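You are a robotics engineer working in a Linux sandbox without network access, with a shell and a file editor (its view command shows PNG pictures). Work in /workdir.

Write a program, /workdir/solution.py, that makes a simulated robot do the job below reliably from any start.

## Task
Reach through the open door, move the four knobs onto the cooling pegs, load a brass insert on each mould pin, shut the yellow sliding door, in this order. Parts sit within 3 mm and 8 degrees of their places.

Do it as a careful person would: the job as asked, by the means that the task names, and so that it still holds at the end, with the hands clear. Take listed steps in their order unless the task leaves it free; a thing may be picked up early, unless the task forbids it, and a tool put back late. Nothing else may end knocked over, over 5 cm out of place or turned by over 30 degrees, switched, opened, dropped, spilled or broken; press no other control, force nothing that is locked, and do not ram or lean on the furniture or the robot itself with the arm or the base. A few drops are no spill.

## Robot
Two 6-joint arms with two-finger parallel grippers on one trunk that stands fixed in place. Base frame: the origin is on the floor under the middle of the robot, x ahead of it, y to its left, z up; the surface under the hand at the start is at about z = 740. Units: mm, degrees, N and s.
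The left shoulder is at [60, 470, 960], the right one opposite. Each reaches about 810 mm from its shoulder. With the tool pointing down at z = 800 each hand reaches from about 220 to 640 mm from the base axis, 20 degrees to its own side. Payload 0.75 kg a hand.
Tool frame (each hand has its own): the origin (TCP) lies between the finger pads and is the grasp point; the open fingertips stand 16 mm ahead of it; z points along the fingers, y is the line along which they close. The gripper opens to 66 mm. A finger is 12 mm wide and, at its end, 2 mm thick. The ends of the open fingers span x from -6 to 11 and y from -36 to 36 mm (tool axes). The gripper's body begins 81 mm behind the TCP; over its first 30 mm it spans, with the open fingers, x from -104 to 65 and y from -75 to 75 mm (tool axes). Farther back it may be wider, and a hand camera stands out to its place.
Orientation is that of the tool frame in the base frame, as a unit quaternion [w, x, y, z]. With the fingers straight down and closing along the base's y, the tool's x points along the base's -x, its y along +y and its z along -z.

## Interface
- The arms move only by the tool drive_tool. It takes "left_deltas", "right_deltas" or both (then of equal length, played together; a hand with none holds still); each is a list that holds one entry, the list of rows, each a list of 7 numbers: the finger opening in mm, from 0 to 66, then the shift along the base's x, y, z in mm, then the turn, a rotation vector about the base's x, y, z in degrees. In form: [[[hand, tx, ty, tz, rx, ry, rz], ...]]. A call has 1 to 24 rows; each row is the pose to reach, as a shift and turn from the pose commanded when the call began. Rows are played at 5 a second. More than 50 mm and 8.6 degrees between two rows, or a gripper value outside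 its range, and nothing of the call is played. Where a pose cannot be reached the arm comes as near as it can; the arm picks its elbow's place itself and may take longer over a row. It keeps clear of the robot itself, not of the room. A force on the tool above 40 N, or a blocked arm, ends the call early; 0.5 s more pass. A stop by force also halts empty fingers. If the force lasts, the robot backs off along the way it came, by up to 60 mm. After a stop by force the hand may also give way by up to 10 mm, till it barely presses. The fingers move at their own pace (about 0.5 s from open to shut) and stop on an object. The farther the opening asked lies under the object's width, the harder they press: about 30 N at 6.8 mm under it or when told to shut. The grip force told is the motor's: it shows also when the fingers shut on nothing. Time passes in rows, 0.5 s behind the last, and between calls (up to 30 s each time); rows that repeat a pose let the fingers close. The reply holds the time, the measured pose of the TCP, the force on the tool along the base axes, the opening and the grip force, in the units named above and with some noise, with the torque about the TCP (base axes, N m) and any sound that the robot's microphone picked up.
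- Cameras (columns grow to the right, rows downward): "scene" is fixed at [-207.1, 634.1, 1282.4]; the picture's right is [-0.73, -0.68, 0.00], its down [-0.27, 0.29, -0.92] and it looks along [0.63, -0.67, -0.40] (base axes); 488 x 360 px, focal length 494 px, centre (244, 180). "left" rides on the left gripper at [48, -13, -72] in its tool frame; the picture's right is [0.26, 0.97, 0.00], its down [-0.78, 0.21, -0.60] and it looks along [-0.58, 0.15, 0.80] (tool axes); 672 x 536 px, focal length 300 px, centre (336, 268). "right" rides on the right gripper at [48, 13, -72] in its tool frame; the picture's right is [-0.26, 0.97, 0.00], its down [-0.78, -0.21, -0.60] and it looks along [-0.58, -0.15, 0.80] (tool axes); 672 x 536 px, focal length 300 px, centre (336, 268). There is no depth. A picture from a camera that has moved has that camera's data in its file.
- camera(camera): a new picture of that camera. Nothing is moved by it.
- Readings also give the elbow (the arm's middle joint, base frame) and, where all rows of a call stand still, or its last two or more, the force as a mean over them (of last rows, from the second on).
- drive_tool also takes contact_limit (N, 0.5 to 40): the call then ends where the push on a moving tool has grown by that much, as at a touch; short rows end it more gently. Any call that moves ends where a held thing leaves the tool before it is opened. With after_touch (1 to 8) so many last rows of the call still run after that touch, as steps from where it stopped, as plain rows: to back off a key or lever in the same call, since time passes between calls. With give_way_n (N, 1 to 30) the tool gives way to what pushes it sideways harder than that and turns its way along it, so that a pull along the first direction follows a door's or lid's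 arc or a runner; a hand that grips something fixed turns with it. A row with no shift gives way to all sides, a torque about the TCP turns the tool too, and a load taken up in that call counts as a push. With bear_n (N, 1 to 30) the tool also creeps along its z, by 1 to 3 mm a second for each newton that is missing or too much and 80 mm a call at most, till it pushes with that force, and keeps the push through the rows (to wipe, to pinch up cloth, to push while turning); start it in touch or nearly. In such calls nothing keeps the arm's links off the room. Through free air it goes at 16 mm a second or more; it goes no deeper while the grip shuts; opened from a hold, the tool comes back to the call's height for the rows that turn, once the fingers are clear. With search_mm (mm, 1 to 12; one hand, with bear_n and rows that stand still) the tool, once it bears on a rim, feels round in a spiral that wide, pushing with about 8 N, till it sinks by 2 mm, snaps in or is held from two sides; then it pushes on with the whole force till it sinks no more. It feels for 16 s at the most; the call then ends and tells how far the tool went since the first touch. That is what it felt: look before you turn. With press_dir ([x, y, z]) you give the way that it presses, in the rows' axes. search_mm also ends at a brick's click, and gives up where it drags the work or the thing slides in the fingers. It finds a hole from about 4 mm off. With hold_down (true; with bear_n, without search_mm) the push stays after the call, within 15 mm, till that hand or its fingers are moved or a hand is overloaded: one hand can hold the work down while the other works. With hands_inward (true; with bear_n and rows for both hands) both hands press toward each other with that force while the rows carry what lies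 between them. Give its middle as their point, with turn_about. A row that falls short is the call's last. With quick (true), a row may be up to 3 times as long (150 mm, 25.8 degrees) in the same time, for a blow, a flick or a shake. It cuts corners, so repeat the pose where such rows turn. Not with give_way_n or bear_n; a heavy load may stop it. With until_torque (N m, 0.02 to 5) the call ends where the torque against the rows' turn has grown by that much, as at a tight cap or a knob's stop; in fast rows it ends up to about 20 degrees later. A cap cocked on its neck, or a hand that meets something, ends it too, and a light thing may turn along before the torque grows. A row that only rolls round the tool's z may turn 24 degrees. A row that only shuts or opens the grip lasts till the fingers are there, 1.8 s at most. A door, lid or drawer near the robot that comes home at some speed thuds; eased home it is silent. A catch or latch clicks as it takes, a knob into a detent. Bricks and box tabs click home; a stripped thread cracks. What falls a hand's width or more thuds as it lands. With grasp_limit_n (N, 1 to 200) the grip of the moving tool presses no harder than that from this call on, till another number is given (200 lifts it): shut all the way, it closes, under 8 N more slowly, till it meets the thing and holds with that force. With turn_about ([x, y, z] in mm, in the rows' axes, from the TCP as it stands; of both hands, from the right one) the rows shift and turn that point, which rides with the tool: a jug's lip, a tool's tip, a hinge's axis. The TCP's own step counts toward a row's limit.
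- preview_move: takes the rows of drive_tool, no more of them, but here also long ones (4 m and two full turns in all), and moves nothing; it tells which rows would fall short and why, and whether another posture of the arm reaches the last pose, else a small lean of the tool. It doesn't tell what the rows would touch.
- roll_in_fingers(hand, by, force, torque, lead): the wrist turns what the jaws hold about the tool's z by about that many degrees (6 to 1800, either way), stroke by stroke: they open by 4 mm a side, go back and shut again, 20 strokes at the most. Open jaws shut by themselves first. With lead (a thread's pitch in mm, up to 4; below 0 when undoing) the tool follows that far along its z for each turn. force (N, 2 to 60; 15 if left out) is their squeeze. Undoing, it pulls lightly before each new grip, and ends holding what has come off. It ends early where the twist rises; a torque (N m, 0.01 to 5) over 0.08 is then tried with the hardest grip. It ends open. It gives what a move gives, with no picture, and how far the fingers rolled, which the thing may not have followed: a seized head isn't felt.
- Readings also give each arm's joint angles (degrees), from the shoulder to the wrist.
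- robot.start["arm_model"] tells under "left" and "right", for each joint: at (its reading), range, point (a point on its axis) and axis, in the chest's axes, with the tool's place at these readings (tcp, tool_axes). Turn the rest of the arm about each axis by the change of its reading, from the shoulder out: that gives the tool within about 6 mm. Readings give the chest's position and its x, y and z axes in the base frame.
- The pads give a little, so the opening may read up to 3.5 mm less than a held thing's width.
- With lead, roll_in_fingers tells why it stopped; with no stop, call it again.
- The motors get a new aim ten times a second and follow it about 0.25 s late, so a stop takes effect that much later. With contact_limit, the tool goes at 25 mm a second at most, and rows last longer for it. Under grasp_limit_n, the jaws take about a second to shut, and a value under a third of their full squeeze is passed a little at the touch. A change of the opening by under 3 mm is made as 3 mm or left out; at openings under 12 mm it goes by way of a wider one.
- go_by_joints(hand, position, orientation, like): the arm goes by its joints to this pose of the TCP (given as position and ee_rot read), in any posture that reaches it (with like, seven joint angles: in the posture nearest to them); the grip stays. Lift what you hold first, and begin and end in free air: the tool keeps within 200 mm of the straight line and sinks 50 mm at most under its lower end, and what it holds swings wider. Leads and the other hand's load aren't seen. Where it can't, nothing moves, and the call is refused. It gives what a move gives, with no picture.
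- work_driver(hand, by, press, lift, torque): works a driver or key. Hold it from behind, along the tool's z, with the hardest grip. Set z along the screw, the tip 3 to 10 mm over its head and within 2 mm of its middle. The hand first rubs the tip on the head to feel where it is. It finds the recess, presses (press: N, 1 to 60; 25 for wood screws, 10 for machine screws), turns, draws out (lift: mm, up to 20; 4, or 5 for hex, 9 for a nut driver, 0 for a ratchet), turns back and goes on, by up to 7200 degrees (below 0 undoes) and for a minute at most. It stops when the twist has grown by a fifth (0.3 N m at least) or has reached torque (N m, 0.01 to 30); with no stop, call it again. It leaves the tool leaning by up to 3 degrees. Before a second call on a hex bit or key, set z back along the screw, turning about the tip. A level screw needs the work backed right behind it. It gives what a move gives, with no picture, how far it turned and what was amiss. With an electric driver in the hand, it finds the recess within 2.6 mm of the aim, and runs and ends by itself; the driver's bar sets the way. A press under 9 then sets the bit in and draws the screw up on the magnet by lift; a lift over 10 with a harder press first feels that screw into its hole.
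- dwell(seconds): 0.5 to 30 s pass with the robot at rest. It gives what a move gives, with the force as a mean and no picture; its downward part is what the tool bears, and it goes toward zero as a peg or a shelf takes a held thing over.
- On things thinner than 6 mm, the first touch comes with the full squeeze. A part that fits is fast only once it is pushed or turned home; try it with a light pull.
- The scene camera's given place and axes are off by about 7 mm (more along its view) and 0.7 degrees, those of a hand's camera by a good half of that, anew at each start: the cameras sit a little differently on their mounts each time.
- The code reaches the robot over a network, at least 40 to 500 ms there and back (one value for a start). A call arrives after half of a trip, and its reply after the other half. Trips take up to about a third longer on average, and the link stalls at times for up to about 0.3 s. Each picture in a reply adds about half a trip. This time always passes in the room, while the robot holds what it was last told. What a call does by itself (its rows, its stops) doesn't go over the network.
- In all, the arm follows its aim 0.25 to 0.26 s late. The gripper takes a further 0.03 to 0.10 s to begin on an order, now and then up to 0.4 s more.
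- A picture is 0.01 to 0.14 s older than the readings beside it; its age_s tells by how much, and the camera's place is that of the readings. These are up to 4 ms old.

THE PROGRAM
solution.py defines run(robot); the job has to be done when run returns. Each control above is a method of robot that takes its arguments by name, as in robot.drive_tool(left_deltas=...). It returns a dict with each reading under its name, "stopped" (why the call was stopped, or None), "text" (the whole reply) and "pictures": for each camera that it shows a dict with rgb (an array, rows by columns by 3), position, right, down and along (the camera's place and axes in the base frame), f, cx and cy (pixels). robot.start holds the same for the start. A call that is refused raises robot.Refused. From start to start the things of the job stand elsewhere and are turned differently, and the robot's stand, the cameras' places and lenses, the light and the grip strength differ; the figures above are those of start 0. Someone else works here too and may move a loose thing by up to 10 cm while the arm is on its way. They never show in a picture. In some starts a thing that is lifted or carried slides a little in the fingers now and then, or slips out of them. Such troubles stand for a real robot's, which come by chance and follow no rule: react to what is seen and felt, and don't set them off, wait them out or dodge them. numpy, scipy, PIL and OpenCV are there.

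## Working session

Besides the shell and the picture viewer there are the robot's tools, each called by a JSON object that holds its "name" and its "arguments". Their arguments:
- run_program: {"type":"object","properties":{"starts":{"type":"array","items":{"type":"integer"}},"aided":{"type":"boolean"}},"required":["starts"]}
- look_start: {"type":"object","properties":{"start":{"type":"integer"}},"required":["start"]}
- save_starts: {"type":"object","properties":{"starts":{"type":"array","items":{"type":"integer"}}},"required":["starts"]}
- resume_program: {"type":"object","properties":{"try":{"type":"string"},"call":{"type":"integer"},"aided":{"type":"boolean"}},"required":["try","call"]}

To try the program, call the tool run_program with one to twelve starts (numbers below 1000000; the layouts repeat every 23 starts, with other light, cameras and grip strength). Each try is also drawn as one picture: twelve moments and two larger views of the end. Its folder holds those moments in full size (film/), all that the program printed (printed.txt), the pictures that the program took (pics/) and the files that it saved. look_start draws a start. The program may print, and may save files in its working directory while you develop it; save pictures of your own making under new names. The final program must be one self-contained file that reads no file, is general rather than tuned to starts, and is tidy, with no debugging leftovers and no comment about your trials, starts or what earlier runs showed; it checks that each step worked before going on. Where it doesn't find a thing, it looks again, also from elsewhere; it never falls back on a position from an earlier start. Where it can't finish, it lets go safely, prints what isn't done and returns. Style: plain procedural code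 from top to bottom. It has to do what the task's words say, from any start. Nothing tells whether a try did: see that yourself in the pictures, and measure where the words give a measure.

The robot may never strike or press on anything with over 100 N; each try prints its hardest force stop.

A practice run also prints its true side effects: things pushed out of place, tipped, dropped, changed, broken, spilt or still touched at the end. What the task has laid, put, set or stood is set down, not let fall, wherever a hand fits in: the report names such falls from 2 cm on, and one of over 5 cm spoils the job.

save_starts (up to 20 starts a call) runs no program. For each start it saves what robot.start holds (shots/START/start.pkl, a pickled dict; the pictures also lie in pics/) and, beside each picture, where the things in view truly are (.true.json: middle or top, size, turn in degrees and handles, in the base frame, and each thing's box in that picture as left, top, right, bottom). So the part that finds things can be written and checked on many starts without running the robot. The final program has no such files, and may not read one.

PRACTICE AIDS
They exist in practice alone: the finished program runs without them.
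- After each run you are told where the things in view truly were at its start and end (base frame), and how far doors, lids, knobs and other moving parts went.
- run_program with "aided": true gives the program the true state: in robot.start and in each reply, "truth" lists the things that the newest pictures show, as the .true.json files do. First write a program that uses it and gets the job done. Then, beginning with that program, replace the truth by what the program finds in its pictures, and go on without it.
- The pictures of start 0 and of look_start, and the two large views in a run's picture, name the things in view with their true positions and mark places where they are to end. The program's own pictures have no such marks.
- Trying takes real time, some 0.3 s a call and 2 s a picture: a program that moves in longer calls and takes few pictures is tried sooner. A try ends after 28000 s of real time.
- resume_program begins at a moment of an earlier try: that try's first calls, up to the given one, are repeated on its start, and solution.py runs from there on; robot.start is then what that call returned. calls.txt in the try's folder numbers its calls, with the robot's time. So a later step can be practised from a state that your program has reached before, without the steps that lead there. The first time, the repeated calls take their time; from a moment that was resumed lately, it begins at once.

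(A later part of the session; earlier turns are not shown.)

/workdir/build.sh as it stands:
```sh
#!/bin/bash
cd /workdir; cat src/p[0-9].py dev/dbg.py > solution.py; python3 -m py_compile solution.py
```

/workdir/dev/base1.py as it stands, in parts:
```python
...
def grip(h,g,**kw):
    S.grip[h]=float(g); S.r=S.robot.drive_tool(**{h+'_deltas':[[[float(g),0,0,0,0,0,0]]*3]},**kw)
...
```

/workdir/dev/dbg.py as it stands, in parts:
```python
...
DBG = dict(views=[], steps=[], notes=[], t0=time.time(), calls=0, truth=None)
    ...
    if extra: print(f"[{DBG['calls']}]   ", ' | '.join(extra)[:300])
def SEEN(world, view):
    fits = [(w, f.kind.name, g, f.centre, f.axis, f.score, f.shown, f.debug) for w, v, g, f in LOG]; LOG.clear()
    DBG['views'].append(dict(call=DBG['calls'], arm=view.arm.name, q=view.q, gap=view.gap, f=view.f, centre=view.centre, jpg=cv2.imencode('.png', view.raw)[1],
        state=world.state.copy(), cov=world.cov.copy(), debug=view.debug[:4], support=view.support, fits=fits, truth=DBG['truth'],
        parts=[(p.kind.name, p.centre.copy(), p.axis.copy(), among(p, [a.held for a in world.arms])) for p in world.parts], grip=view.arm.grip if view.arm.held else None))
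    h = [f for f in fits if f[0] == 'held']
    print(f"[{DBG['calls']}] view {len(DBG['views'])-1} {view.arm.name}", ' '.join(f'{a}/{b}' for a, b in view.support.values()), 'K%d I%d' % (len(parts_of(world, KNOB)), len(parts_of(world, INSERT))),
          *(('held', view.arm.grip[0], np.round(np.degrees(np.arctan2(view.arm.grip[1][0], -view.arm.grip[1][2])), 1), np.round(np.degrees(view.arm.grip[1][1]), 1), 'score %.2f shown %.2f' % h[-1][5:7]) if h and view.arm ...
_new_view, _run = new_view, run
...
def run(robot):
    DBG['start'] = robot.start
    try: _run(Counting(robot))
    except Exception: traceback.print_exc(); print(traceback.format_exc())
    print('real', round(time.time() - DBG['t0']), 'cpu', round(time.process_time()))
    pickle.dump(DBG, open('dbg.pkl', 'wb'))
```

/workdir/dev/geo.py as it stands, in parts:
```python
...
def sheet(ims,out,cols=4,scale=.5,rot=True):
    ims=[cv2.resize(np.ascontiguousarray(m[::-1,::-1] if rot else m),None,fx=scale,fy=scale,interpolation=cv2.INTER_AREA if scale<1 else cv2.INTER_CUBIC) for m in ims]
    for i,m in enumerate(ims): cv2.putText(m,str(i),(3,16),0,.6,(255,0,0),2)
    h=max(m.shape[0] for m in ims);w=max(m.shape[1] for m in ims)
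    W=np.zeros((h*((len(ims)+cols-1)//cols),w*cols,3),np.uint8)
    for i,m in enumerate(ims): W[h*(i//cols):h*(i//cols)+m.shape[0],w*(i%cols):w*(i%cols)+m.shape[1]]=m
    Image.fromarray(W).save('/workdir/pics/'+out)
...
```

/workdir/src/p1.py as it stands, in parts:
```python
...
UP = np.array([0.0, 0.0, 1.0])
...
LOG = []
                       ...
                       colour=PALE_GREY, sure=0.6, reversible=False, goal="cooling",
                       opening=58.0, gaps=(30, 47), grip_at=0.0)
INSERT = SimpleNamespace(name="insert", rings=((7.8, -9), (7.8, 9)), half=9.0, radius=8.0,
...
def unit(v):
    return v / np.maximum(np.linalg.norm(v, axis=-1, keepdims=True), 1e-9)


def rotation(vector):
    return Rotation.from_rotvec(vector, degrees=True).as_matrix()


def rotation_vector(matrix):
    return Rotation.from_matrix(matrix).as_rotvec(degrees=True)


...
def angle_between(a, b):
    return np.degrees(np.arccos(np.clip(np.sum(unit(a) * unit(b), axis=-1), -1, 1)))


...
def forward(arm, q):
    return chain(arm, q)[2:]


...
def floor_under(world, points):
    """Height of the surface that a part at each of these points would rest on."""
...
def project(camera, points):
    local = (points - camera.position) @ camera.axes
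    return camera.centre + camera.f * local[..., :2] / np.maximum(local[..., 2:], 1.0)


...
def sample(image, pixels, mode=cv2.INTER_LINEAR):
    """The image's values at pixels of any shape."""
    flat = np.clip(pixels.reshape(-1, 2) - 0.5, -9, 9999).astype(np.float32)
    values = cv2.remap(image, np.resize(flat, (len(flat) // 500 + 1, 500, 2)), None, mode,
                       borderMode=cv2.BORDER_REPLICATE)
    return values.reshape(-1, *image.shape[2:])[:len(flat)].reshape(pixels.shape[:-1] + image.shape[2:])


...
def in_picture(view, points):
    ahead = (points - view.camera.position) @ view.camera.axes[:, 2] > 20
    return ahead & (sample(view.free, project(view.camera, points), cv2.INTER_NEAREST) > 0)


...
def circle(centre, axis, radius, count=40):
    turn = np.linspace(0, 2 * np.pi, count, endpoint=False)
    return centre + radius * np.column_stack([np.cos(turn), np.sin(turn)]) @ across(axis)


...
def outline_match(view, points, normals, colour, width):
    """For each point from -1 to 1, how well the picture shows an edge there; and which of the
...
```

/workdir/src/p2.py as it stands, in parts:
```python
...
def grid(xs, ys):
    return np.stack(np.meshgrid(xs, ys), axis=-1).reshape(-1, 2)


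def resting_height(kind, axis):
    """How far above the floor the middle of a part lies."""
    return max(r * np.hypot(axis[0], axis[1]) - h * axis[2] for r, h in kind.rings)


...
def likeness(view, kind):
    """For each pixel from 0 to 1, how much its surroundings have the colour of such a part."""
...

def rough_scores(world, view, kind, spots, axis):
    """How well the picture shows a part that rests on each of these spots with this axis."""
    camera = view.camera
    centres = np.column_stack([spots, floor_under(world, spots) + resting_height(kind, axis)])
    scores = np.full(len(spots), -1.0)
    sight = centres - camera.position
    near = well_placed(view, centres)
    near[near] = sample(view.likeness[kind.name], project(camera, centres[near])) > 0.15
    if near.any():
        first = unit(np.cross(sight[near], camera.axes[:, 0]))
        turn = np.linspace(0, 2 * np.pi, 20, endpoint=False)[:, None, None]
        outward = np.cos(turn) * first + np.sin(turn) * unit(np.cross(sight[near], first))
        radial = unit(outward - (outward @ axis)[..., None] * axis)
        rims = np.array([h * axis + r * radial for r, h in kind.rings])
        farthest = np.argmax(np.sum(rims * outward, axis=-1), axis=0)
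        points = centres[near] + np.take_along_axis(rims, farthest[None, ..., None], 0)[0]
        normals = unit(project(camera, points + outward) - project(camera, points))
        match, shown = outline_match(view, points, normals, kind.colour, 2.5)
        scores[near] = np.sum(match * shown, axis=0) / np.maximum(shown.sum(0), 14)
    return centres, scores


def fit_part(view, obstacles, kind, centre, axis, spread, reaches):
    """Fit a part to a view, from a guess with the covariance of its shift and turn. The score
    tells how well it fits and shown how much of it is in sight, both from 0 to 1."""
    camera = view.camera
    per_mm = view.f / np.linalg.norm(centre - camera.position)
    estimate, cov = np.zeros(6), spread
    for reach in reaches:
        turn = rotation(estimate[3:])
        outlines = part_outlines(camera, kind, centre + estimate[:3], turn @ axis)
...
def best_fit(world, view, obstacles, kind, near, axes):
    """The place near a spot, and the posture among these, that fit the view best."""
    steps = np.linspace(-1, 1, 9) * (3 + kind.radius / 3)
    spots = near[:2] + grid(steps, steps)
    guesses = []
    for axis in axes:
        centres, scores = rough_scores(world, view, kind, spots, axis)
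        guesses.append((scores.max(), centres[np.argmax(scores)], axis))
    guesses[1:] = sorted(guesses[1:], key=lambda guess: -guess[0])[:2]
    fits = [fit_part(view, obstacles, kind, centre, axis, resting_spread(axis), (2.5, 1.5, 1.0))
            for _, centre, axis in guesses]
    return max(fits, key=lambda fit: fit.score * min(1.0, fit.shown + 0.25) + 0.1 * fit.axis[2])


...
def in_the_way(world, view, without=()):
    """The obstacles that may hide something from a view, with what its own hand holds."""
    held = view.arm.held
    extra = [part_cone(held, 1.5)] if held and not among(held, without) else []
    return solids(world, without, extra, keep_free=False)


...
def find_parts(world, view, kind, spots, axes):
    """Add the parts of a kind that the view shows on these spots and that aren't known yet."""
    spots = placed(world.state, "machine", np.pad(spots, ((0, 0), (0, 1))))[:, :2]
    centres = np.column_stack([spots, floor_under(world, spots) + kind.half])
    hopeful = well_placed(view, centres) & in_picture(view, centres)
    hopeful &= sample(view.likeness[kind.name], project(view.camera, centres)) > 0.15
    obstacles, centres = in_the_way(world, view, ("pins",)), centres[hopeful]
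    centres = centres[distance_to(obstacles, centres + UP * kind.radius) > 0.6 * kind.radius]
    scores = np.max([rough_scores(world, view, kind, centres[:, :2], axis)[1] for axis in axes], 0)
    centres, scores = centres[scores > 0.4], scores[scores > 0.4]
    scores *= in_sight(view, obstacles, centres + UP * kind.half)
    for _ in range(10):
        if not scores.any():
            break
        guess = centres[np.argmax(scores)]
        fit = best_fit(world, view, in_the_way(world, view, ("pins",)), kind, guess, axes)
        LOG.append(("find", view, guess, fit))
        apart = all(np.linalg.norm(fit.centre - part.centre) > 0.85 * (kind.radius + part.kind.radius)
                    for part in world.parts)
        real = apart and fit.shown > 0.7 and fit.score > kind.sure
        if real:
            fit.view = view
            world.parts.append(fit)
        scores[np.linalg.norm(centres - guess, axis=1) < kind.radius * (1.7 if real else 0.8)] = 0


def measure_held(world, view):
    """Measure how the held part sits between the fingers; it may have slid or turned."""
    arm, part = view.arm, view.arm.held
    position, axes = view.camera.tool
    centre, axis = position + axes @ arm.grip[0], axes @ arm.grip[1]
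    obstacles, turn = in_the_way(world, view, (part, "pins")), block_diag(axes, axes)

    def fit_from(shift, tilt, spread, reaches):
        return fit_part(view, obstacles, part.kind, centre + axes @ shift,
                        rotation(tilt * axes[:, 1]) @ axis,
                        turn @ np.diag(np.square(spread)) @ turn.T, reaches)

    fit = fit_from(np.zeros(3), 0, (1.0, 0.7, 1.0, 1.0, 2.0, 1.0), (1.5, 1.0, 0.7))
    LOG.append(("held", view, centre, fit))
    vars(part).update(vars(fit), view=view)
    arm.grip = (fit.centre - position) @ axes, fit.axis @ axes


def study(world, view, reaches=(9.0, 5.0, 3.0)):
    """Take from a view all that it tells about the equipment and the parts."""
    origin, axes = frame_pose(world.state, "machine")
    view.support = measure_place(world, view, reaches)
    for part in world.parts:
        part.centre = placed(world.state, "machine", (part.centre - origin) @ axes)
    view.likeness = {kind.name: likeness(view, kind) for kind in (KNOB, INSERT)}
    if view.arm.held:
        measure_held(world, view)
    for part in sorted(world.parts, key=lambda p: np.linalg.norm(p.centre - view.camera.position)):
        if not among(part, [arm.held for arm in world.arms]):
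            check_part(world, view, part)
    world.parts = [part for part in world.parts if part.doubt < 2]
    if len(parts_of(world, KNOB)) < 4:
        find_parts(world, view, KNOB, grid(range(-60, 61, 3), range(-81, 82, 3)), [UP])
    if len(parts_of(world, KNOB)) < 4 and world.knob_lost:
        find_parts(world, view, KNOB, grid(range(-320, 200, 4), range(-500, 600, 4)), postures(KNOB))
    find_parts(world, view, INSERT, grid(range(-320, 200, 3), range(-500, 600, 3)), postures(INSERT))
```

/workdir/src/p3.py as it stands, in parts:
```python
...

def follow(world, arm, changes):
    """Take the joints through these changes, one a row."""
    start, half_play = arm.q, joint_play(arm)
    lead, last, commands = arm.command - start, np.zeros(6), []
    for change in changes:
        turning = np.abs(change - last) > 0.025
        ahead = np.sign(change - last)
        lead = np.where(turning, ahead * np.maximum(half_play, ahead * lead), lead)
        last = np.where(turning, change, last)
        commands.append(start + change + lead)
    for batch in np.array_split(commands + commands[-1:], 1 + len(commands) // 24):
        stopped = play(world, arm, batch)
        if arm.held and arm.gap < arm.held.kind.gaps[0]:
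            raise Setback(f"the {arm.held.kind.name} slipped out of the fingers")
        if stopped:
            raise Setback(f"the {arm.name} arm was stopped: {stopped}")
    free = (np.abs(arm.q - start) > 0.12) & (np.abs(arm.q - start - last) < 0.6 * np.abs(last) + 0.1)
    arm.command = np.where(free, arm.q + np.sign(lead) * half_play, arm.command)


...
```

```bash
cd /workdir && sed -n 308,400p src/p1.py; cat runs/010_start6/printed.txt; ls runs/010_start6; cat dev/off.py dev/t23.py dev/geo.py
```

```text
        weighted = slope.T / (1 + ((now + slope @ step) / scale) ** 2) ** 2
        cov = np.linalg.inv(weighted @ slope + stiffness)
        step = cov @ (stiffness @ (prior - estimate) - weighted @ now)
    return estimate + step, cov


# ---------------------------------------------------------------------------------------------
# Distances to the equipment and the parts
# ---------------------------------------------------------------------------------------------
def pin_places(world, frame):
    return placed(world.state, frame, PINS[frame])


def among(thing, things):
    return any(thing is other for other in things)


def part_cone(part, grown=0.0):
    kind = part.kind
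    return part.centre, part.axis, kind.half + grown, kind.radius + grown, kind.rings[1][0] + grown


def solids(world, without=(), extra=(), keep_free=True):
    """All that stands about, except the named boxes and the given parts: boxes (axes, middle along
    them, half size) and cones (middle, axis, half height, radius at the foot and at the top)."""
    poses = {frame: frame_pose(world.state, frame) for frame in FRAMES}
    boxes = [(poses[frame], low, high) for name, (frame, low, high, _) in BOXES.items()
             if name not in without] + [((np.zeros(3), np.eye(3)), *DECK)]
    if keep_free:
        boxes += [(poses["machine"], low, high) for low, high in LEAFLET_ROOM]
    boxes = [(axes, origin @ axes + np.add(high, low) / 2, np.subtract(high, low) / 2)
             for (origin, axes), low, high in boxes]
    cones = [(arm.shoulder - 100 * UP, UP, 120, 70, 70) for arm in world.arms] + list(extra)
    cones += [(foot + UP * height / 2, UP, height / 2, PIN_RADIUS, PIN_RADIUS)
              for frame, height in PIN_HEIGHT.items() if "pins" not in without
              for foot in pin_places(world, frame)]
    cones += [part_cone(part) for part in world.parts
              if not among(part, [*without, *(arm.held for arm in world.arms)])]
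    return [[np.array(column, np.float32) for column in zip(*rows)] for rows in (boxes, cones)]


def distance_to(obstacles, points):
    """Signed distance from each point to the nearest obstacle."""
    (axes, middles, halves), (centres, directions, heights, feet, tops) = obstacles
    flat = points.reshape(-1, 3).astype(np.float32).T
    out = np.abs(axes.transpose(2, 0, 1) @ flat - middles.T[..., None]) - halves.T[..., None]
    boxes = np.sqrt(np.square(np.maximum(out, 0)).sum(0)) + np.minimum(out.max(0), 0)
    offsets = flat[:, None] - centres.T[..., None]
    along = (offsets * directions.T[..., None]).sum(0)
    rise = np.clip(0.5 + along / (2 * heights[:, None]), 0, 1)
    side = (np.sqrt(np.maximum(np.square(offsets).sum(0) - along ** 2, 0))
            - feet[:, None] - (tops - feet)[:, None] * rise)
    end = np.abs(along) - heights[:, None]
    cones = (np.sqrt(np.maximum(side, 0) ** 2 + np.maximum(end, 0) ** 2)
             + np.minimum(np.maximum(side, end), 0))
    return np.minimum(boxes.min(0), cones.min(0)).reshape(points.shape[:-1])


def floor_under(world, points):
    """Height of the surface that a part at each of these points would rest on."""
    points = np.asarray(points, float)
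    height = np.full(points.shape[:-1], TABLE_Z)
    for name in ("sill", "bed", "runners", "slide", "mould", "cooling", "rack"):
        frame, low, high, _ = BOXES[name]
        origin, axes = frame_pose(world.state, frame)
        local = (points[..., :2] - origin[:2]) @ axes[:2, :2]
        over = np.all((local >= low[:2]) & (local <= high[:2]), axis=-1)
        height = np.where(over, np.maximum(height, high[2]), height)
    return np.where(points[..., 0] < DECK[1][0], DECK[1][2], height)


# ---------------------------------------------------------------------------------------------
# Pictures: outlines and the edges found along them
# ---------------------------------------------------------------------------------------------
def new_view(arm, picture):
    axes = picture_axes(picture) @ arm.mount[1].T
    q = joints_near(arm, arm.q, np.array(picture["position"]) - axes @ arm.mount[0], axes)
    rgb = np.asarray(picture["rgb"], np.float32)[..., :3]
    return SimpleNamespace(arm=arm, q=q, gap=arm.gap, f=float(picture["f"]),
                           centre=np.array([picture["cx"], picture["cy"]], float),
                           rgb=cv2.GaussianBlur(rgb, (0, 0), 0.7))


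def project(camera, points):
    local = (points - camera.position) @ camera.axes
    return camera.centre + camera.f * local[..., :2] / np.maximum(local[..., 2:], 1.0)


def rays_through(camera, pixels):
    flat = (pixels - camera.centre) / camera.f
    return unit(np.concatenate([flat, np.ones(flat.shape[:-1] + (1,))], axis=-1) @ camera.axes.T)


[0] view 0 left 233/340 121/173 77/93 152/152 106/137 K2 I4
[0] view 1 right 276/411 99/161 184/184 83/89 21/21 K4 I4
[0] job left knob [452.1  10.2 849. ] [0. 0. 1.] ('cooling', (-193.0, -85.0, 752.0))
[4] view 2 left 128/188 157/170 0/0 0/0 0/0 K4 I4
[7] at grip [-0.1 -0.8 -0.8]
[8] view 3 left 105/166 130/148 0/0 0/0 0/0 K4 I4
[10] gap 40.8 [ 3.4 -0.5 12.1]
[12] view 4 left 113/175 121/126 0/0 0/0 0/0 K4 I4 held [ 3.  -0.1 12.1] -13.8 0.0 score 0.08 shown 0.77
[15] view 5 left 31/47 8/9 75/79 0/0 0/0 K4 I4 held [ 2.9 -0.2 12.1] -13.8 0.1 score 0.06 shown 0.75
[17] view 6 left 31/43 4/4 81/82 0/0 0/0 K4 I4 held [ 2.9 -0.2 12.1] -13.7 0.1 score 0.03 shown 0.75
[17] lower [ -3.1  -0.  -26.2] 0
[18] lower [ -2.6   1.3 -26.1] 1
[19] lower [ -2.8   2.4 -26. ] 2
[20] lower [ -2.7   2.5 -26. ] 3
[21] lower [ -2.7   2.5 -26. ] 4
[22] lower [ -2.6   2.5 -25.9] 5
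[25] view 7 left 21/33 3/3 85/88 0/0 0/0 K4 I4 held [ 2.8 -0.1 12.2] -13.7 0.1 score 0.02 shown 0.75
[25] lower [ -0.3  -0.1 -26.1] 0
[26] lower [  1.2   1.3 -19.9] 0
[27] lower [  0.9   1.3 -16.5] 0
[28] lower [  1.2   0.3 -17.4] 0
[29] lower [  0.7   1.2 -16.2] 0
[30] lower [  0.7   0.9 -15.5] 0
[31] lower [  0.5   0.8 -13. ] 0
[32] lower [  0.8   0.7 -12.5] 1
[33] lower [  0.7   1.2 -12.3] 2
[34] lower [  0.6   1.1 -12. ] 3
[35] lower [  0.6   1.2 -11.9] 4
[36] lower [  0.5   1.5 -11.8] 5
[39] view 8 left 19/30 1/1 95/101 0/0 0/0 K4 I4 held [ 2.9  0.2 12.2] -13.7 -0.0 score 0.10 shown 0.75
[39] lower [  0.    0.4 -18.5] 0
[40] lower [  0.5   0.7 -18.2] 1
[41] lower [  0.8   0.1 -16.1] 0
[42] lower [  1.1   0.3 -13.5] 0
[43] lower [  0.9   0.3 -12.5] 0
[44] lower [  0.6   0.9 -12. ] 1
[45] lower [  0.3   1.5 -11.9] 2
[46] lower [  0.2   1.5 -11.9] 3
[47] lower [  0.2   1.6 -11.8] 4
[48] lower [  0.3   1.7 -11.8] 5
[51] view 9 left 24/34 0/0 92/98 0/0 0/0 K4 I4 held [ 2.9  0.5 12.2] -13.7 -0.2 score 0.10 shown 0.75
[51] lower [ -0.1  -1.1 -14.8] 0
[52] lower [  1.   -1.5 -15.2] 0
[53] lower [  0.8  -1.3 -15.6] 0
[54] lower [  0.6  -1.2 -17.5] 0
[55] lower [  0.4  -0.6 -18. ] 0
[56] lower [  0.    0.7 -17.3] 1
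[57] lower [  0.    0.5 -14.4] 0
[58] lower [  0.1   1.  -12.6] 0
[59] lower [  0.1   1.2 -12.2] 1
[60] lower [ -0.    1.2 -12.2] 2
[61] lower [  0.    1.2 -12.2] 3
[62] lower [ -0.3   1.3 -12.2] 4
[63] lower [ -0.2   1.4 -12.1] 5
Setback: the knob does not go down.
Traceback (most recent call last):
  File "solution.py", line 1693, in run
    try: _run(Counting(robot))
         ~~~~^^^^^^^^^^^^^^^^^
  File "solution.py", line 1653, in run
    move_parts(world, KNOB)
    ~~~~~~~~~~^^^^^^^^^^^^^
  File "solution.py", line 1524, in move_parts
    put(world, holding[0], target)
    ~~~^^^^^^^^^^^^^^^^^^^^^^^^^^^
  File "solution.py", line 1466, in put
    travel(world, arm, above(attitude, HOVER + 6), attitude)
    ~~~~~~^^^^^^^^^^^^^^^^^^^^^^^^^^^^^^^^^^^^^^^^^^^^^^^^^^
  File "solution.py", line 1099, in travel
    take_path(world, arm, inverse(arm, position, axes))
    ~~~~~~~~~^^^^^^^^^^^^^^^^^^^^^^^^^^^^^^^^^^^^^^^^^^
  File "solution.py", line 1107, in take_path
    go(world, arm, joints)
    ~~^^^^^^^^^^^^^^^^^^^^
  File "solution.py", line 1060, in go
    follow(world, arm, np.outer(np.cumsum(steps) / steps.sum(), change))
    ~~~~~~^^^^^^^^^^^^^^^^^^^^^^^^^^^^^^^^^^^^^^^^^^^^^^^^^^^^^^^^^^^^^^
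  File "solution.py", line 1047, in follow
    stopped = play(world, arm, batch)
  File "solution.py", line 1014, in play
    reply = world.robot.drive_tool(**{arm.name + "_deltas": [rows.tolist()]}, **options)
  File "solution.py", line 1687, in f
    r = getattr(s.r, n)(**k); DBG['calls'] += 1
Refused: row 2 steps farther than a row can; nothing moved
Traceback (most recent call last):
  File "solution.py", line 1693, in run
    try: _run(Counting(robot))
         ~~~~^^^^^^^^^^^^^^^^^
  File "solution.py", line 1653, in run
    move_parts(world, KNOB)
    ~~~~~~~~~~^^^^^^^^^^^^^
  File "solution.py", line 1524, in move_parts
    put(world, holding[0], target)
    ~~~^^^^^^^^^^^^^^^^^^^^^^^^^^^
  File "solution.py", line 1466, in put
    travel(world, arm, above(attitude, HOVER + 6), attitude)
    ~~~~~~^^^^^^^^^^^^^^^^^^^^^^^^^^^^^^^^^^^^^^^^^^^^^^^^^^
  File "solution.py", line 1099, in travel
    take_path(world, arm, inverse(arm, position, axes))
    ~~~~~~~~~^^^^^^^^^^^^^^^^^^^^^^^^^^^^^^^^^^^^^^^^^^
  File "solution.py", line 1107, in take_path
    go(world, arm, joints)
    ~~^^^^^^^^^^^^^^^^^^^^
  File "solution.py", line 1060, in go
    follow(world, arm, np.outer(np.cumsum(steps) / steps.sum(), change))
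    ~~~~~~^^^^^^^^^^^^^^^^^^^^^^^^^^^^^^^^^^^^^^^^^^^^^^^^^^^^^^^^^^^^^^
  File "solution.py", line 1047, in follow
    stopped = play(world, arm, batch)
  File "solution.py", line 1014, in play
    reply = world.robot.drive_tool(**{arm.name + "_deltas": [rows.tolist()]}, **options)
  File "solution.py", line 1687, in f
    r = getattr(s.r, n)(**k); DBG['calls'] += 1
Refused: row 2 steps farther than a row can; nothing moved

real 42 cpu 6
calls.txt
dbg.pkl
film
film.png
pics
printed.txt
solution.py
import sys,pickle,time,json,glob
import numpy as np
from geo import sheet,draw,pics,Image,cv2
from types import SimpleNamespace
for f in sorted(glob.glob('/workdir/src/p[0-9].py')): exec(compile(open(f).read(),f,'exec'))
np.set_printoptions(precision=2,suppress=True,linewidth=170)
def start(s): return pickle.load(open(f'/workdir/shots/{s}/start.pkl','rb'))
def truth(s):
    th={}
    for c in ['scene','left','right']:
        for t in json.load(open(f'/workdir/shots/{s}/pics/000_{c}.true.json'))['things']: th[(t['name'],tuple(t['centre']))]=t
    return list(th.values())
def show(view,s=1):
    im=cv2.resize(np.clip(255*(view.rgb/255)**.75,0,255).astype(np.uint8),None,fx=s,fy=s,interpolation=cv2.INTER_CUBIC)
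    if hasattr(view,'free'):
        cs,_=cv2.findContours(view.free,cv2.RETR_LIST,cv2.CHAIN_APPROX_NONE)
        for c in cs: draw(im,c[::3,0]+.5,(0,200,255),s)
    if hasattr(view,'debug'):
        px,ed,fo,no=view.debug[:4]; ok=fo&(abs(((px-ed)*no).sum(1))<1.5)
        for p,o in zip(px*s,ok): cv2.circle(im,(int(p[0]),int(p[1])),1,(0,255,0) if o else (255,0,0),-1)
    return im
from off import *
def true_world(s):
    w=new_world(SimpleNamespace(start=start(s))); th=truth(s); d=[t for t in th if 'door' in t['name']][0]['centre']; w.state[24:26]=d[0]+81,d[1]-383.4
    for t in th:
        if 'door' in t['name']: continue
        ax=UP
        if 45<t.get('tilt',0)<135: ax=np.array(t.get('axis',about(2,t.get('turn',0))[:,0]),float)
        w.parts.append(SimpleNamespace(kind=KNOB if 'knob' in t['name'] else INSERT,axis=ax,centre=np.array(t['centre'],float),t=t))
    return w
def yl(a): return round(np.degrees(np.arctan2(-a[0,1],a[1,1]))),round(np.degrees(np.arctan2(-a[2,0],-a[2,2])))
if __name__=='__main__':
  for s in range(int(sys.argv[1]),int(sys.argv[2])):
    w=true_world(s); t=time.time(); print('==',s,w.state[24:26],len(w.parts),[p.t for p in w.parts if p.t.get('tilt')])
    for kind in (KNOB,INSERT):
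        for i in range(10):
            if not loose_parts(w,kind): break
            try: arm,part,att,top,(fr,foot)=next_job(w,kind)
            except Setback as e: print('   FAIL',e,[p.centre for p in loose_parts(w,kind)]); break
            c=direct_job(w,kind)[0]
            print('  ',part.kind.name,arm.name,part.centre-[*w.state[24:26],0],yl(att),'->',fr,foot[:2],round(c,1))
            part.centre=placed(w.state,fr,foot)+UP*part.kind.half; part.axis=UP
    print(round(time.time()-t))
import numpy as np, json, cv2, pickle
from scipy.spatial.transform import Rotation as Rot
from scipy.optimize import least_squares
from PIL import Image
np.set_printoptions(precision=2,suppress=True,linewidth=160)
def load(f):
    j=json.load(open(f+'.json')); 
    R=np.column_stack([j['right'],j['down'],j['along']]); u,_,v=np.linalg.svd(R); R=u@v
    return dict(R=R,p=np.array(j['position']),f=j['f'],c=np.array([j['cx'],j['cy']]),rgb=np.array(Image.open(f+'.png').convert('RGB')))
def proj(c,P):
    q=(np.asarray(P,float)-c['p'])@c['R']; return q[...,:2]/q[...,2:]*c['f']+c['c']
def ray(c,uv):
    uv=np.asarray(uv,float); d=np.concatenate([(uv-c['c'])/c['f'],np.ones(uv.shape[:-1]+(1,))],-1); return d@c['R'].T
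def onpl(c,uv,val,ax=2):
    d=ray(c,uv); return c['p']+d*((val-c['p'][ax])/d[...,ax:ax+1])
def pert(c,x):
    d=dict(c); d['p']=c['p']+x[:3]; d['R']=Rot.from_rotvec(x[3:],degrees=True).as_matrix()@c['R']; return d
def up(uv): return np.array([672,536])-np.array(uv,float)
def cam(p):
    R=np.column_stack([p['right'],p['down'],p['along']]); u,_,v=np.linalg.svd(R)
    return dict(R=u@v,p=np.array(p['position'],float),f=p['f'],c=np.array([p['cx'],p['cy']],float),rgb=np.array(p['rgb']))
def pics(run): return [e for e in pickle.load(open(f'/workdir/runs/{run}/log.pkl','rb')) if e['kind']=='pic']
def sheet(ims,out,cols=4,scale=.5,rot=True):
    ims=[cv2.resize(np.ascontiguousarray(m[::-1,::-1] if rot else m),None,fx=scale,fy=scale,interpolation=cv2.INTER_AREA if scale<1 else cv2.INTER_CUBIC) for m in ims]
    for i,m in enumerate(ims): cv2.putText(m,str(i),(3,16),0,.6,(255,0,0),2)
    h=max(m.shape[0] for m in ims);w=max(m.shape[1] for m in ims)
    W=np.zeros((h*((len(ims)+cols-1)//cols),w*cols,3),np.uint8)
    for i,m in enumerate(ims): W[h*(i//cols):h*(i//cols)+m.shape[0],w*(i%cols):w*(i%cols)+m.shape[1]]=m
    Image.fromarray(W).save('/workdir/pics/'+out)
def segs(c,minlen=25):
    g=cv2.cvtColor(c['rgb'],cv2.COLOR_RGB2GRAY); g=(255*(g/255.)**.6).astype(np.uint8)
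    L=cv2.createLineSegmentDetector().detect(g)[0].reshape(-1,2,2).astype(float)+0.5
    return L[np.linalg.norm(L[:,0]-L[:,1],axis=1)>minlen]
def manh(c):
    L=segs(c); ln=np.linalg.norm(L[:,0]-L[:,1],axis=1)
    d=ray(c,L); n=np.cross(d[:,0],d[:,1]); n/=np.linalg.norm(n,axis=1)[:,None]
    rng=np.random.default_rng(0); W=rng.uniform(-6,6,(20000,3)); Rs=Rot.from_rotvec(W,degrees=True).as_matrix()
    e=np.abs(np.einsum('kij,nj->kni',Rs,n)).min(2); sc=(np.exp(-(e/0.008)**2)*ln).sum(1); w=W[sc.argmax()]
    for s in [.008,.004,.003]:
        w=least_squares(lambda w:np.abs(Rot.from_rotvec(w,degrees=True).apply(n)).min(1)*np.minimum(ln,120)/60,w,loss='cauchy',f_scale=s).x
    return w
ANG=np.linspace(0,2*np.pi,48,endpoint=False)
def rings(prof,c0,axis=(0,0,1)):
    a=np.array(axis,float); e1=np.cross(a,[0.3,0.9,0.1]); e1/=np.linalg.norm(e1); e2=np.cross(a,e1)
    circ=np.outer(np.cos(ANG),e1)+np.outer(np.sin(ANG),e2)
    return np.concatenate([c0+a*z+circ*r for r,z in prof])
def outline(c,P,step=3):
    uv=proj(c,P); i=cv2.convexHull(uv.astype(np.float32),returnPoints=False)[:,0]; i=np.r_[i,i[0]]
    s=np.r_[0,np.cumsum(np.linalg.norm(np.diff(uv[i],axis=0),axis=1))]; t=np.arange(0,s[-1],step)
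    Q=np.column_stack([np.interp(t,s,P[i,k]) for k in range(3)]); q=proj(c,Q); d=np.roll(q,-1,0)-np.roll(q,1,0)
    n=np.column_stack([d[:,1],-d[:,0]]); n/=np.linalg.norm(n,axis=1)[:,None]
    return Q,n*np.sign(((q-q.mean(0))*n).sum())
def samp(F,uv):
    sh=uv.shape[:-1]; uv=(uv.reshape(len(uv),-1,2)-0.5).astype(np.float32)
    v=cv2.remap(F,uv[...,0],uv[...,1],cv2.INTER_LINEAR,borderMode=cv2.BORDER_REPLICATE); return v.reshape(sh+F.shape[2:])
def draw(im,uv,col=(255,0,255),s=1):
    for u in uv*s:
        if 0<=u[0]<im.shape[1] and 0<=u[1]<im.shape[0]: im[int(u[1]),int(u[0])]=col
```

```bash
cd /workdir && cat > dev/sv.py <<'EOF'
# show views of a run with fits:  sv.py RUN v1 v2 ... [-c crop] 
import sys,glob,pickle,numpy as np,cv2
from geo import sheet,draw
np.set_printoptions(precision=1,suppress=True,linewidth=170)
def load(run):
    d=sorted(glob.glob(f'/workdir/runs/{int(run):03d}_*'))[-1]; return pickle.load(open(d+'/dbg.pkl','rb'))
def pic(v,s=1,marks=True,which=None):
    raw=cv2.imdecode(v['jpg'],1)
    im=cv2.resize(np.clip(255*(raw/255)**.8,0,255).astype(np.uint8),None,fx=s,fy=s,interpolation=cv2.INTER_CUBIC)
    if marks:
        px,ed,fo,no=v['debug']; ok=fo&(abs(((px-ed)*no).sum(1))<1.5)
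        for p,o in zip(px*s,ok): cv2.circle(im,(int(p[0]),int(p[1])),1,(0,255,0) if o else (255,0,0),-1)
        for w,k,g,c,a,sc,sh,(px,ed,fo,no) in v['fits']:
            if w=='find' and sc<0.45: continue
            for p,o in zip(px*s,fo): cv2.circle(im,(int(p[0]),int(p[1])),1,(255,0,255) if o else (0,200,255),-1)
    return im
if __name__=='__main__':
    D=load(sys.argv[1]); a=sys.argv[2:]; marks='-n' not in a; a=[x for x in a if x!='-n']
    ids=[int(x) for x in a]
    for i in ids:
        v=D['views'][i]; print(i,'call',v['call'],v['arm'],'gap',v['gap'],'state',v['state'][12*(v['arm']=='right'):][:12],v['state'][24:])
        for w,k,g,c,ax,sc,sh,_ in v['fits']:
            if w!='find' or sc>0.45: print('    ',w,k,g,'->',c,np.round(ax,2).tolist(),'%.2f %.2f'%(sc,sh))
        if v['truth']:
            for t in v['truth']: print('      T',t.get('name'),t.get('centre'),t.get('tilt'),t.get('yaw')) if isinstance(t,dict) else print(t)
    n=len(ids); sheet([pic(D['views'][i],marks=marks) for i in ids],'sv.png',cols=2 if n<=4 else 3,scale=1 if n<=6 else .75)
EOF
cd dev && python3 sv.py 10 3 4 6 9
```

```text
3 call 8 left gap 58.0 state [ 0.3  0.1 -0.5  1.1  0.9 -1.9 -1.5  3.8  0.7 -0.1 -0.   0.2] [468.7 -15.6  -0.   -0.1  -0.3  -0.    0.2  -0.1   0.    0.1  -0.2  -0.    0.2  -0.3   0. ]
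     check knob [452.6   7.2 849. ] -> [452.6   7.5 849.1] [0.0, 0.0, 1.0] 0.52 1.00
     check knob [511.2 -60.3 849.1] -> [511.1 -59.8 849.1] [-0.0, 0.0, 1.0] 0.73 1.00
      T fluted knob [458.0, 14.0, 849.0] 0 -97.0
      T brass insert [355.0, 304.0, 749.0] 0 125.0
      T fluted knob [433.0, -54.0, 849.0] 0 -90.0
      T brass insert [327.0, 183.0, 749.0] 0 99.0
      T fluted knob [517.0, 33.0, 849.0] 0 -90.0
      T brass insert [348.0, 149.0, 749.0] 180 170.0
      T fluted knob [517.0, -54.0, 849.0] 0 -90.0
      T brass insert [346.0, 59.0, 749.0] 0 -19.0
      T yellow sliding door [394.0, 373.0, 1003.0] None None
      T leaflet [477.0, -488.0, 873.0] 0 -101.0
4 call 12 left gap 38.1 state [ 0.3  0.1 -0.4  1.   0.9 -1.8 -1.5  3.8  0.7 -0.1 -0.   0.2] [468.8 -15.6  -0.   -0.2  -0.2  -0.    0.2  -0.1   0.    0.1  -0.2  -0.    0.2  -0.3   0. ]
     held knob [455.1   6.2 882.4] -> [455.4   5.9 882.5] [-0.0, -0.0, 1.0] 0.08 0.77
     check knob [428.3 -59.3 849. ] -> [428.6 -61.6 849. ] [-0.0, 0.0, 1.0] 0.29 0.67
      T fluted knob [461.0, 13.0, 871.0] 0 -96.0
      T brass insert [355.0, 304.0, 749.0] 0 125.0
      T fluted knob [433.0, -54.0, 849.0] 0 -90.0
      T brass insert [327.0, 183.0, 749.0] 0 99.0
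      T fluted knob [517.0, 33.0, 849.0] 0 -90.0
      T brass insert [348.0, 149.0, 749.0] 180 170.0
      T fluted knob [517.0, -54.0, 849.0] 0 -90.0
      T brass insert [346.0, 59.0, 749.0] 0 -19.0
      T yellow sliding door [394.0, 373.0, 1003.0] None None
      T leaflet [477.0, -488.0, 873.0] 0 -101.0
6 call 17 left gap 38.1 state [ 0.3  0.  -0.5  1.   0.8 -1.8 -1.5  3.8  0.7 -0.2 -0.   0.2] [468.8 -15.8  -0.   -0.1  -0.1  -0.   -0.3  -0.6   0.   -0.   -0.2  -0.    0.2  -0.3   0. ]
     held knob [ 278.5 -101.4  792.2] -> [ 278.5 -101.4  792.2] [-0.0, -0.0, 1.0] 0.03 0.75
      T fluted knob [285.0, -93.0, 780.0] 0 -126.0
      T brass insert [355.0, 304.0, 749.0] 0 125.0
      T fluted knob [433.0, -54.0, 849.0] 0 -90.0
      T brass insert [327.0, 183.0, 749.0] 0 99.0
      T fluted knob [517.0, 33.0, 849.0] 0 -90.0
      T brass insert [348.0, 149.0, 749.0] 180 170.0
      T fluted knob [517.0, -54.0, 849.0] 0 -90.0
      T brass insert [346.0, 59.0, 749.0] 0 -19.0
      T yellow sliding door [394.0, 373.0, 1003.0] None None
      T leaflet [477.0, -488.0, 873.0] 0 -101.0
9 call 51 left gap 37.9 state [ 0.4  0.1 -0.6  0.9  0.8 -1.7 -1.5  3.8  0.7 -0.2  0.   0.2] [468.8 -15.8  -0.   -0.   -0.2   0.   -0.4  -0.5   0.   -0.   -0.2  -0.    0.1  -0.3   0. ]
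     held knob [ 275.2 -100.3  780.7] -> [ 275.5 -100.3  780.8] [0.0, -0.01, 1.0] 0.10 0.75
      T fluted knob [282.0, -94.0, 769.0] 7 -127.0
      T brass insert [355.0, 304.0, 749.0] 0 125.0
      T fluted knob [433.0, -54.0, 849.0] 0 -90.0
      T brass insert [327.0, 183.0, 749.0] 0 99.0
      T fluted knob [517.0, 33.0, 849.0] 0 -90.0
      T brass insert [348.0, 149.0, 749.0] 180 170.0
      T fluted knob [517.0, -54.0, 849.0] 0 -90.0
      T brass insert [346.0, 59.0, 749.0] 0 -19.0
      T yellow sliding door [394.0, 373.0, 1003.0] None None
      T leaflet [477.0, -488.0, 873.0] 0 -101.0
```

View /workdir/pics/sv.png

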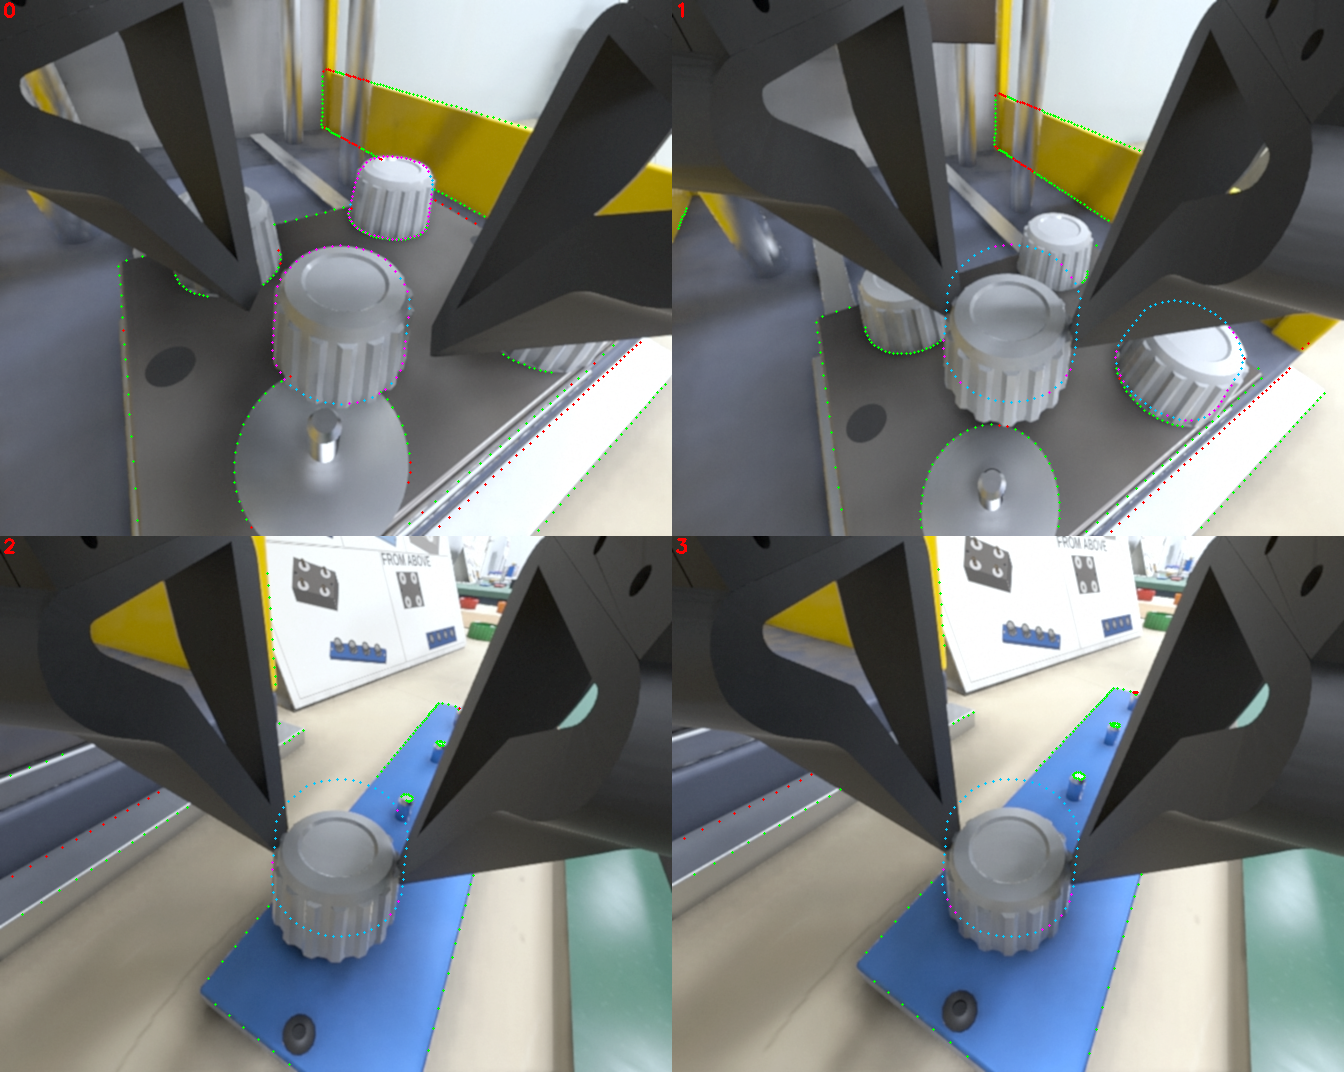

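```bash
cd /workdir && python3 - <<'EOF'
import re
p=open('src/p2.py').read()
old=p[p.index('def rough_scores'):p.index('def fit_part')]
new='''def resting_on(world, kind, spots, axis):
    """The middles of parts that rest on these spots with this axis."""
    return np.column_stack([spots[:, :2], floor_under(world, spots) + resting_height(kind, axis)])


def rough_scores(view, kind, centres, axis):
    """How well the picture shows a part with this axis at each of these places."""
    camera = view.camera
    scores = np.full(len(centres), -1.0)
    near = sample(view.likeness[kind.name], project(camera, centres)) > 0.15
    near |= ~in_picture(view, centres)
    if near.any():
        sight = centres[near] - camera.position
        first = unit(np.cross(sight, camera.axes[:, 0]))
        turn = np.linspace(0, 2 * np.pi, 20, endpoint=False)[:, None, None]
        outward = np.cos(turn) * first + np.sin(turn) * unit(np.cross(sight, first))
        radial = unit(outward - (outward @ axis)[..., None] * axis)
        rims = np.array([h * axis + r * radial for r, h in kind.rings])
        farthest = np.argmax(np.sum(rims * outward, axis=-1), axis=0)
        points = centres[near] + np.take_along_axis(rims, farthest[None, ..., None], 0)[0]
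        normals = unit(project(camera, points + outward) - project(camera, points))
        match, shown = outline_match(view, points, normals, kind.colour, 2.5)
        scores[near] = np.sum(match * shown, axis=0) / np.maximum(shown.sum(0), 14)
    return scores


'''
p=p.replace(old,new)
p=p.replace('''        centres, scores = rough_scores(world, view, kind, spots, axis)
''','''        centres = resting_on(world, kind, spots, axis)
        scores = rough_scores(view, kind, centres, axis)
''')
p=p.replace('''    scores = np.max([rough_scores(world, view, kind, centres[:, :2], axis)[1] for axis in axes], 0)
''','''    scores = np.max([rough_scores(view, kind, resting_on(world, kind, centres, axis), axis)
                     for axis in axes], axis=0)
''')
old=p[p.index('def measure_held'):p.index('def study')]
new='''def measure_held(world, view):
    """Measure how the held part sits between the fingers; it may have slid or turned."""
    arm, part = view.arm, view.arm.held
    position, axes = view.camera.tool
    centre, axis = position + axes @ arm.grip[0], axes @ arm.grip[1]
    obstacles, turn = in_the_way(world, view, (part, "pins")), block_diag(axes, axes)

    def fit_from(centre, axis, spread):
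        return fit_part(view, obstacles, part.kind, centre, axis,
                        turn @ np.diag(np.square(spread)) @ turn.T, (1.5, 1.0, 0.7))

    centres = centre + grid(np.arange(-12, 12.1, 0.75), np.arange(-9, 20.1, 1.0)) @ axes[:, ::2].T
    guesses = []
    for tilt in range(-45, 46, 9):
        tilted = rotation(tilt * axes[:, 1]) @ axis
        scores = rough_scores(view, part.kind, centres, tilted)
        guesses.append((scores.max() - abs(tilt) / 300, centres[np.argmax(scores)], tilted))
    guesses = sorted(guesses, key=lambda guess: -guess[0])[:3]
    stayed = fit_from(centre, axis, (1.0, 0.7, 1.0, 1.0, 2.0, 1.0))
    slid = max((fit_from(*guess[1:], (2.0, 0.7, 3.0, 1.0, 5.0, 1.0)) for guess in guesses),
               key=lambda fit: fit.score)
    fit = slid if slid.score > 1.1 * stayed.score + 0.03 else stayed
    LOG.append(("held", view, centre, fit))
    vars(part).update(vars(fit), view=view)
    arm.grip = (fit.centre - position) @ axes, fit.axis @ axes


'''
p=p.replace(old,new)
open('src/p2.py','w').write(p)

p=open('src/p3.py').read()
p=p.replace('''    for batch in np.array_split(commands + commands[-1:], 1 + len(commands) // 24):
''','''    commands = short_steps(arm, np.array([arm.command, *commands, commands[-1]]))
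    for batch in np.array_split(commands, 1 + (len(commands) - 1) // 22):
''')
p=p.replace('''def follow(world''','''def short_steps(arm, commands):
    """The commands after the first, with more put between those too far apart for a row."""
    positions, attitudes = forward(arm, commands)
    shifts = np.linalg.norm(np.diff(positions, axis=0), axis=1)
    turns = np.linalg.norm(rotation_vector(attitudes[1:] @ attitudes[:-1].transpose(0, 2, 1)), axis=1)
    return np.concatenate([np.linspace(start, end, 2 + int(max(shift / 45, turn / 7.5)))[1:]
                           for start, end, shift, turn in zip(commands, commands[1:], shifts, turns)])


def follow(world''')
open('src/p3.py','w').write(p)
p=open('src/p1.py').read()
p=p.replace('gaps=(30, 47), grip_at=0.0','gaps=(30, 47), grip_at=-3.0')
open('src/p1.py','w').write(p)
p=open('dev/dbg.py').read()
p=p.replace("except Exception: traceback.print_exc(); print(traceback.format_exc())","except Exception: print(traceback.format_exc())")
p=p.replace("'score %.2f shown %.2f' % h[-1][5:7])","'score %.2f shown %.2f' % h[-1][5:7], *TRUE(world, view.arm.held))")
p=p.replace("def SEEN(","""def TRUE(world, part):
    th = DBG['truth'] or []
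    door = [t for t in th if 'door' in t['name']]
    th = [t for t in th if part.kind.name in t['name']]
    if not th or not door: return ()
    if 'off' not in DBG: DBG['off'] = np.array(door[0]['centre'][:2]) + [81, -383.4]
    c = part.centre + np.append(DBG['off'] - world.state[24:26], 0)
    t = min(th, key=lambda t: np.linalg.norm(t['centre'] - c))
    return 'ERR', c - t['centre'], 'tilt', round(angle_between(part.axis, UP)), t.get('tilt')
def SEEN(""")
open('dev/dbg.py','w').write(p)
EOF
./build.sh && python3 -c "import ast;ast.parse(open('solution.py').read())"
```

```text
(no output)
```

{"name": "run_program", "arguments": {"starts": [6], "aided": true}}

```text
start 6: the program ran to its end; ended at 310 s after 184 calls; force stops 1, the hardest at 40 N; side effects: ip knob is still touched; picture: runs/011_start6/film.png
truly, at the start (base frame, mm): fluted knob middle [458.0, 14.0, 849.0], turned -97.0 degrees; brass insert middle [355.0, 304.0, 749.0], turned 125.0 degrees; fluted knob middle [433.0, -54.0, 849.0], turned -90.0 degrees; brass insert middle [327.0, 183.0, 749.0], turned 99.0 degrees; fluted knob middle [517.0, 33.0, 849.0], turned -90.0 degrees; brass insert middle [348.0, 149.0, 749.0], turned 170.0 degrees; fluted knob middle [517.0, -54.0, 849.0], turned -90.0 degrees; brass insert middle [346.0, 59.0, 749.0], turned -19.0 degrees; yellow sliding door middle [394.0, 373.0, 1003.0], slid to 395.0 (shut 0.0, open 395.0)
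truly, at the end (base frame, mm): fluted knob middle [282.0, -95.0, 766.0], turned -127.0 degrees; brass insert middle [355.0, 304.0, 749.0], turned 125.0 degrees; fluted knob middle [215.0, -109.0, 754.0], turned 8.0 degrees; brass insert middle [327.0, 183.0, 749.0], turned 99.0 degrees; fluted knob middle [274.0, -143.0, 801.0], turned -37.0 degrees; brass insert middle [348.0, 149.0, 749.0], turned 170.0 degrees; fluted knob middle [517.0, -54.0, 849.0], turned -90.0 degrees; brass insert middle [346.0, 59.0, 749.0], turned -19.0 degrees; yellow sliding door middle [394.0, 373.0, 1003.0], slid to 395.0 (shut 0.0, open 395.0); leaflet middle [477.0, -488.0, 873.0], turned -101.0 degrees
truly, parts that move: yellow sliding door slides from 0 (shut) to 395 (open) mm: 395 at the start, 395 to 395 on the way, 395 at the end
er [ -1.8   1.4 -17.3] 1
[155]    stops so far: 1
[155] lower [ -1.8   1.4 -17.3] 2
[156]    stops so far: 1
[156] lower [ -1.8   1.4 -17.3] 3
[157]    stops so far: 1
[157] lower [ -1.8   1.4 -17.3] 4
[158]    stops so far: 1
[158] lower [ -1.8   1.5 -17.3] 5
[159]    stops so far: 1
[160]    stops so far: 1
[161] view 23 right 9/22 0/0 11/40 0/0 0/0 K2 I4 held [-9.   0.5 -0.8] -15.0 0.1 score 0.17 shown 0.70 ERR [  3.3 -10.8  -0.5] tilt 16 5
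[161] lower [ -7.9  12.5 -54.1] 0
[162]    stops so far: 1
[162] lower [ -6.   -2.5 -58. ] 1
[163]    stops so far: 1
[163] lower [ -0.7   0.7 -51.7] 0
[164]    stops so far: 1
[164] lower [ -0.4  -0.1 -45.2] 0
[165]    stops so far: 1
[165] lower [ -0.2  -1.6 -43.8] 0
[166]    stops so far: 1
[166] lower [  0.4  -4.7 -39.5] 0
[167]    stops so far: 1
[167] lower [  0.3  -5.  -38.6] 0
[168]    stops so far: 1
[168] lower [  0.3  -5.1 -38.4] 1
[169]    stops so far: 1
[169] lower [  0.5  -4.7 -37.1] 0
[170]    stops so far: 1
[170] lower [  0.2  -3.3 -32.4] 0
[171]    stops so far: 1
[171] lower [  0.4  -1.  -22.3] 0
[172]    stops so far: 2, the hardest at 40 N | stopped in row 3 (right hand): the force on the tool passed its limit at 40 N (the readings are from after the stop); the commanded pose is now the measured one
Setback: the right arm was stopped: stopped in row 3 (right hand): the force on the tool passed its limit at 40 N (the readings are from after the stop); the commanded pose is now the measured one.
[173]    stops so far: 2, the hardest at 40 N
[174]    stops so far: 2, the hardest at 40 N
Setback: there is no place for the knob.
[175]    stops so far: 2, the hardest at 40 N
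Setback: there is no place for the knob.
[176]    stops so far: 2, the hardest at 40 N
Setback: there is no place for the knob.
[177]    stops so far: 2, the hardest at 40 N
Setback: there is no place for the knob.
[178]    stops so far: 2, the hardest at 40 N
Setback: there is no place for the knob.
[179]    stops so far: 2, the hardest at 40 N
Setback: there is no place for the knob.
[180]    stops so far: 2, the hardest at 40 N
Setback: there is no place for the knob.
[181]    stops so far: 2, the hardest at 40 N
Setback: there is no place for the knob.
[182]    stops so far: 2, the hardest at 40 N
Setback: there is no place for the knob.
[183]    stops so far: 2, the hardest at 40 N
Setback: there is no place for the knob.
[184]    stops so far: 2, the hardest at 40 N
Not done: not all knobs are on their pins.
real 143 cpu 21
```

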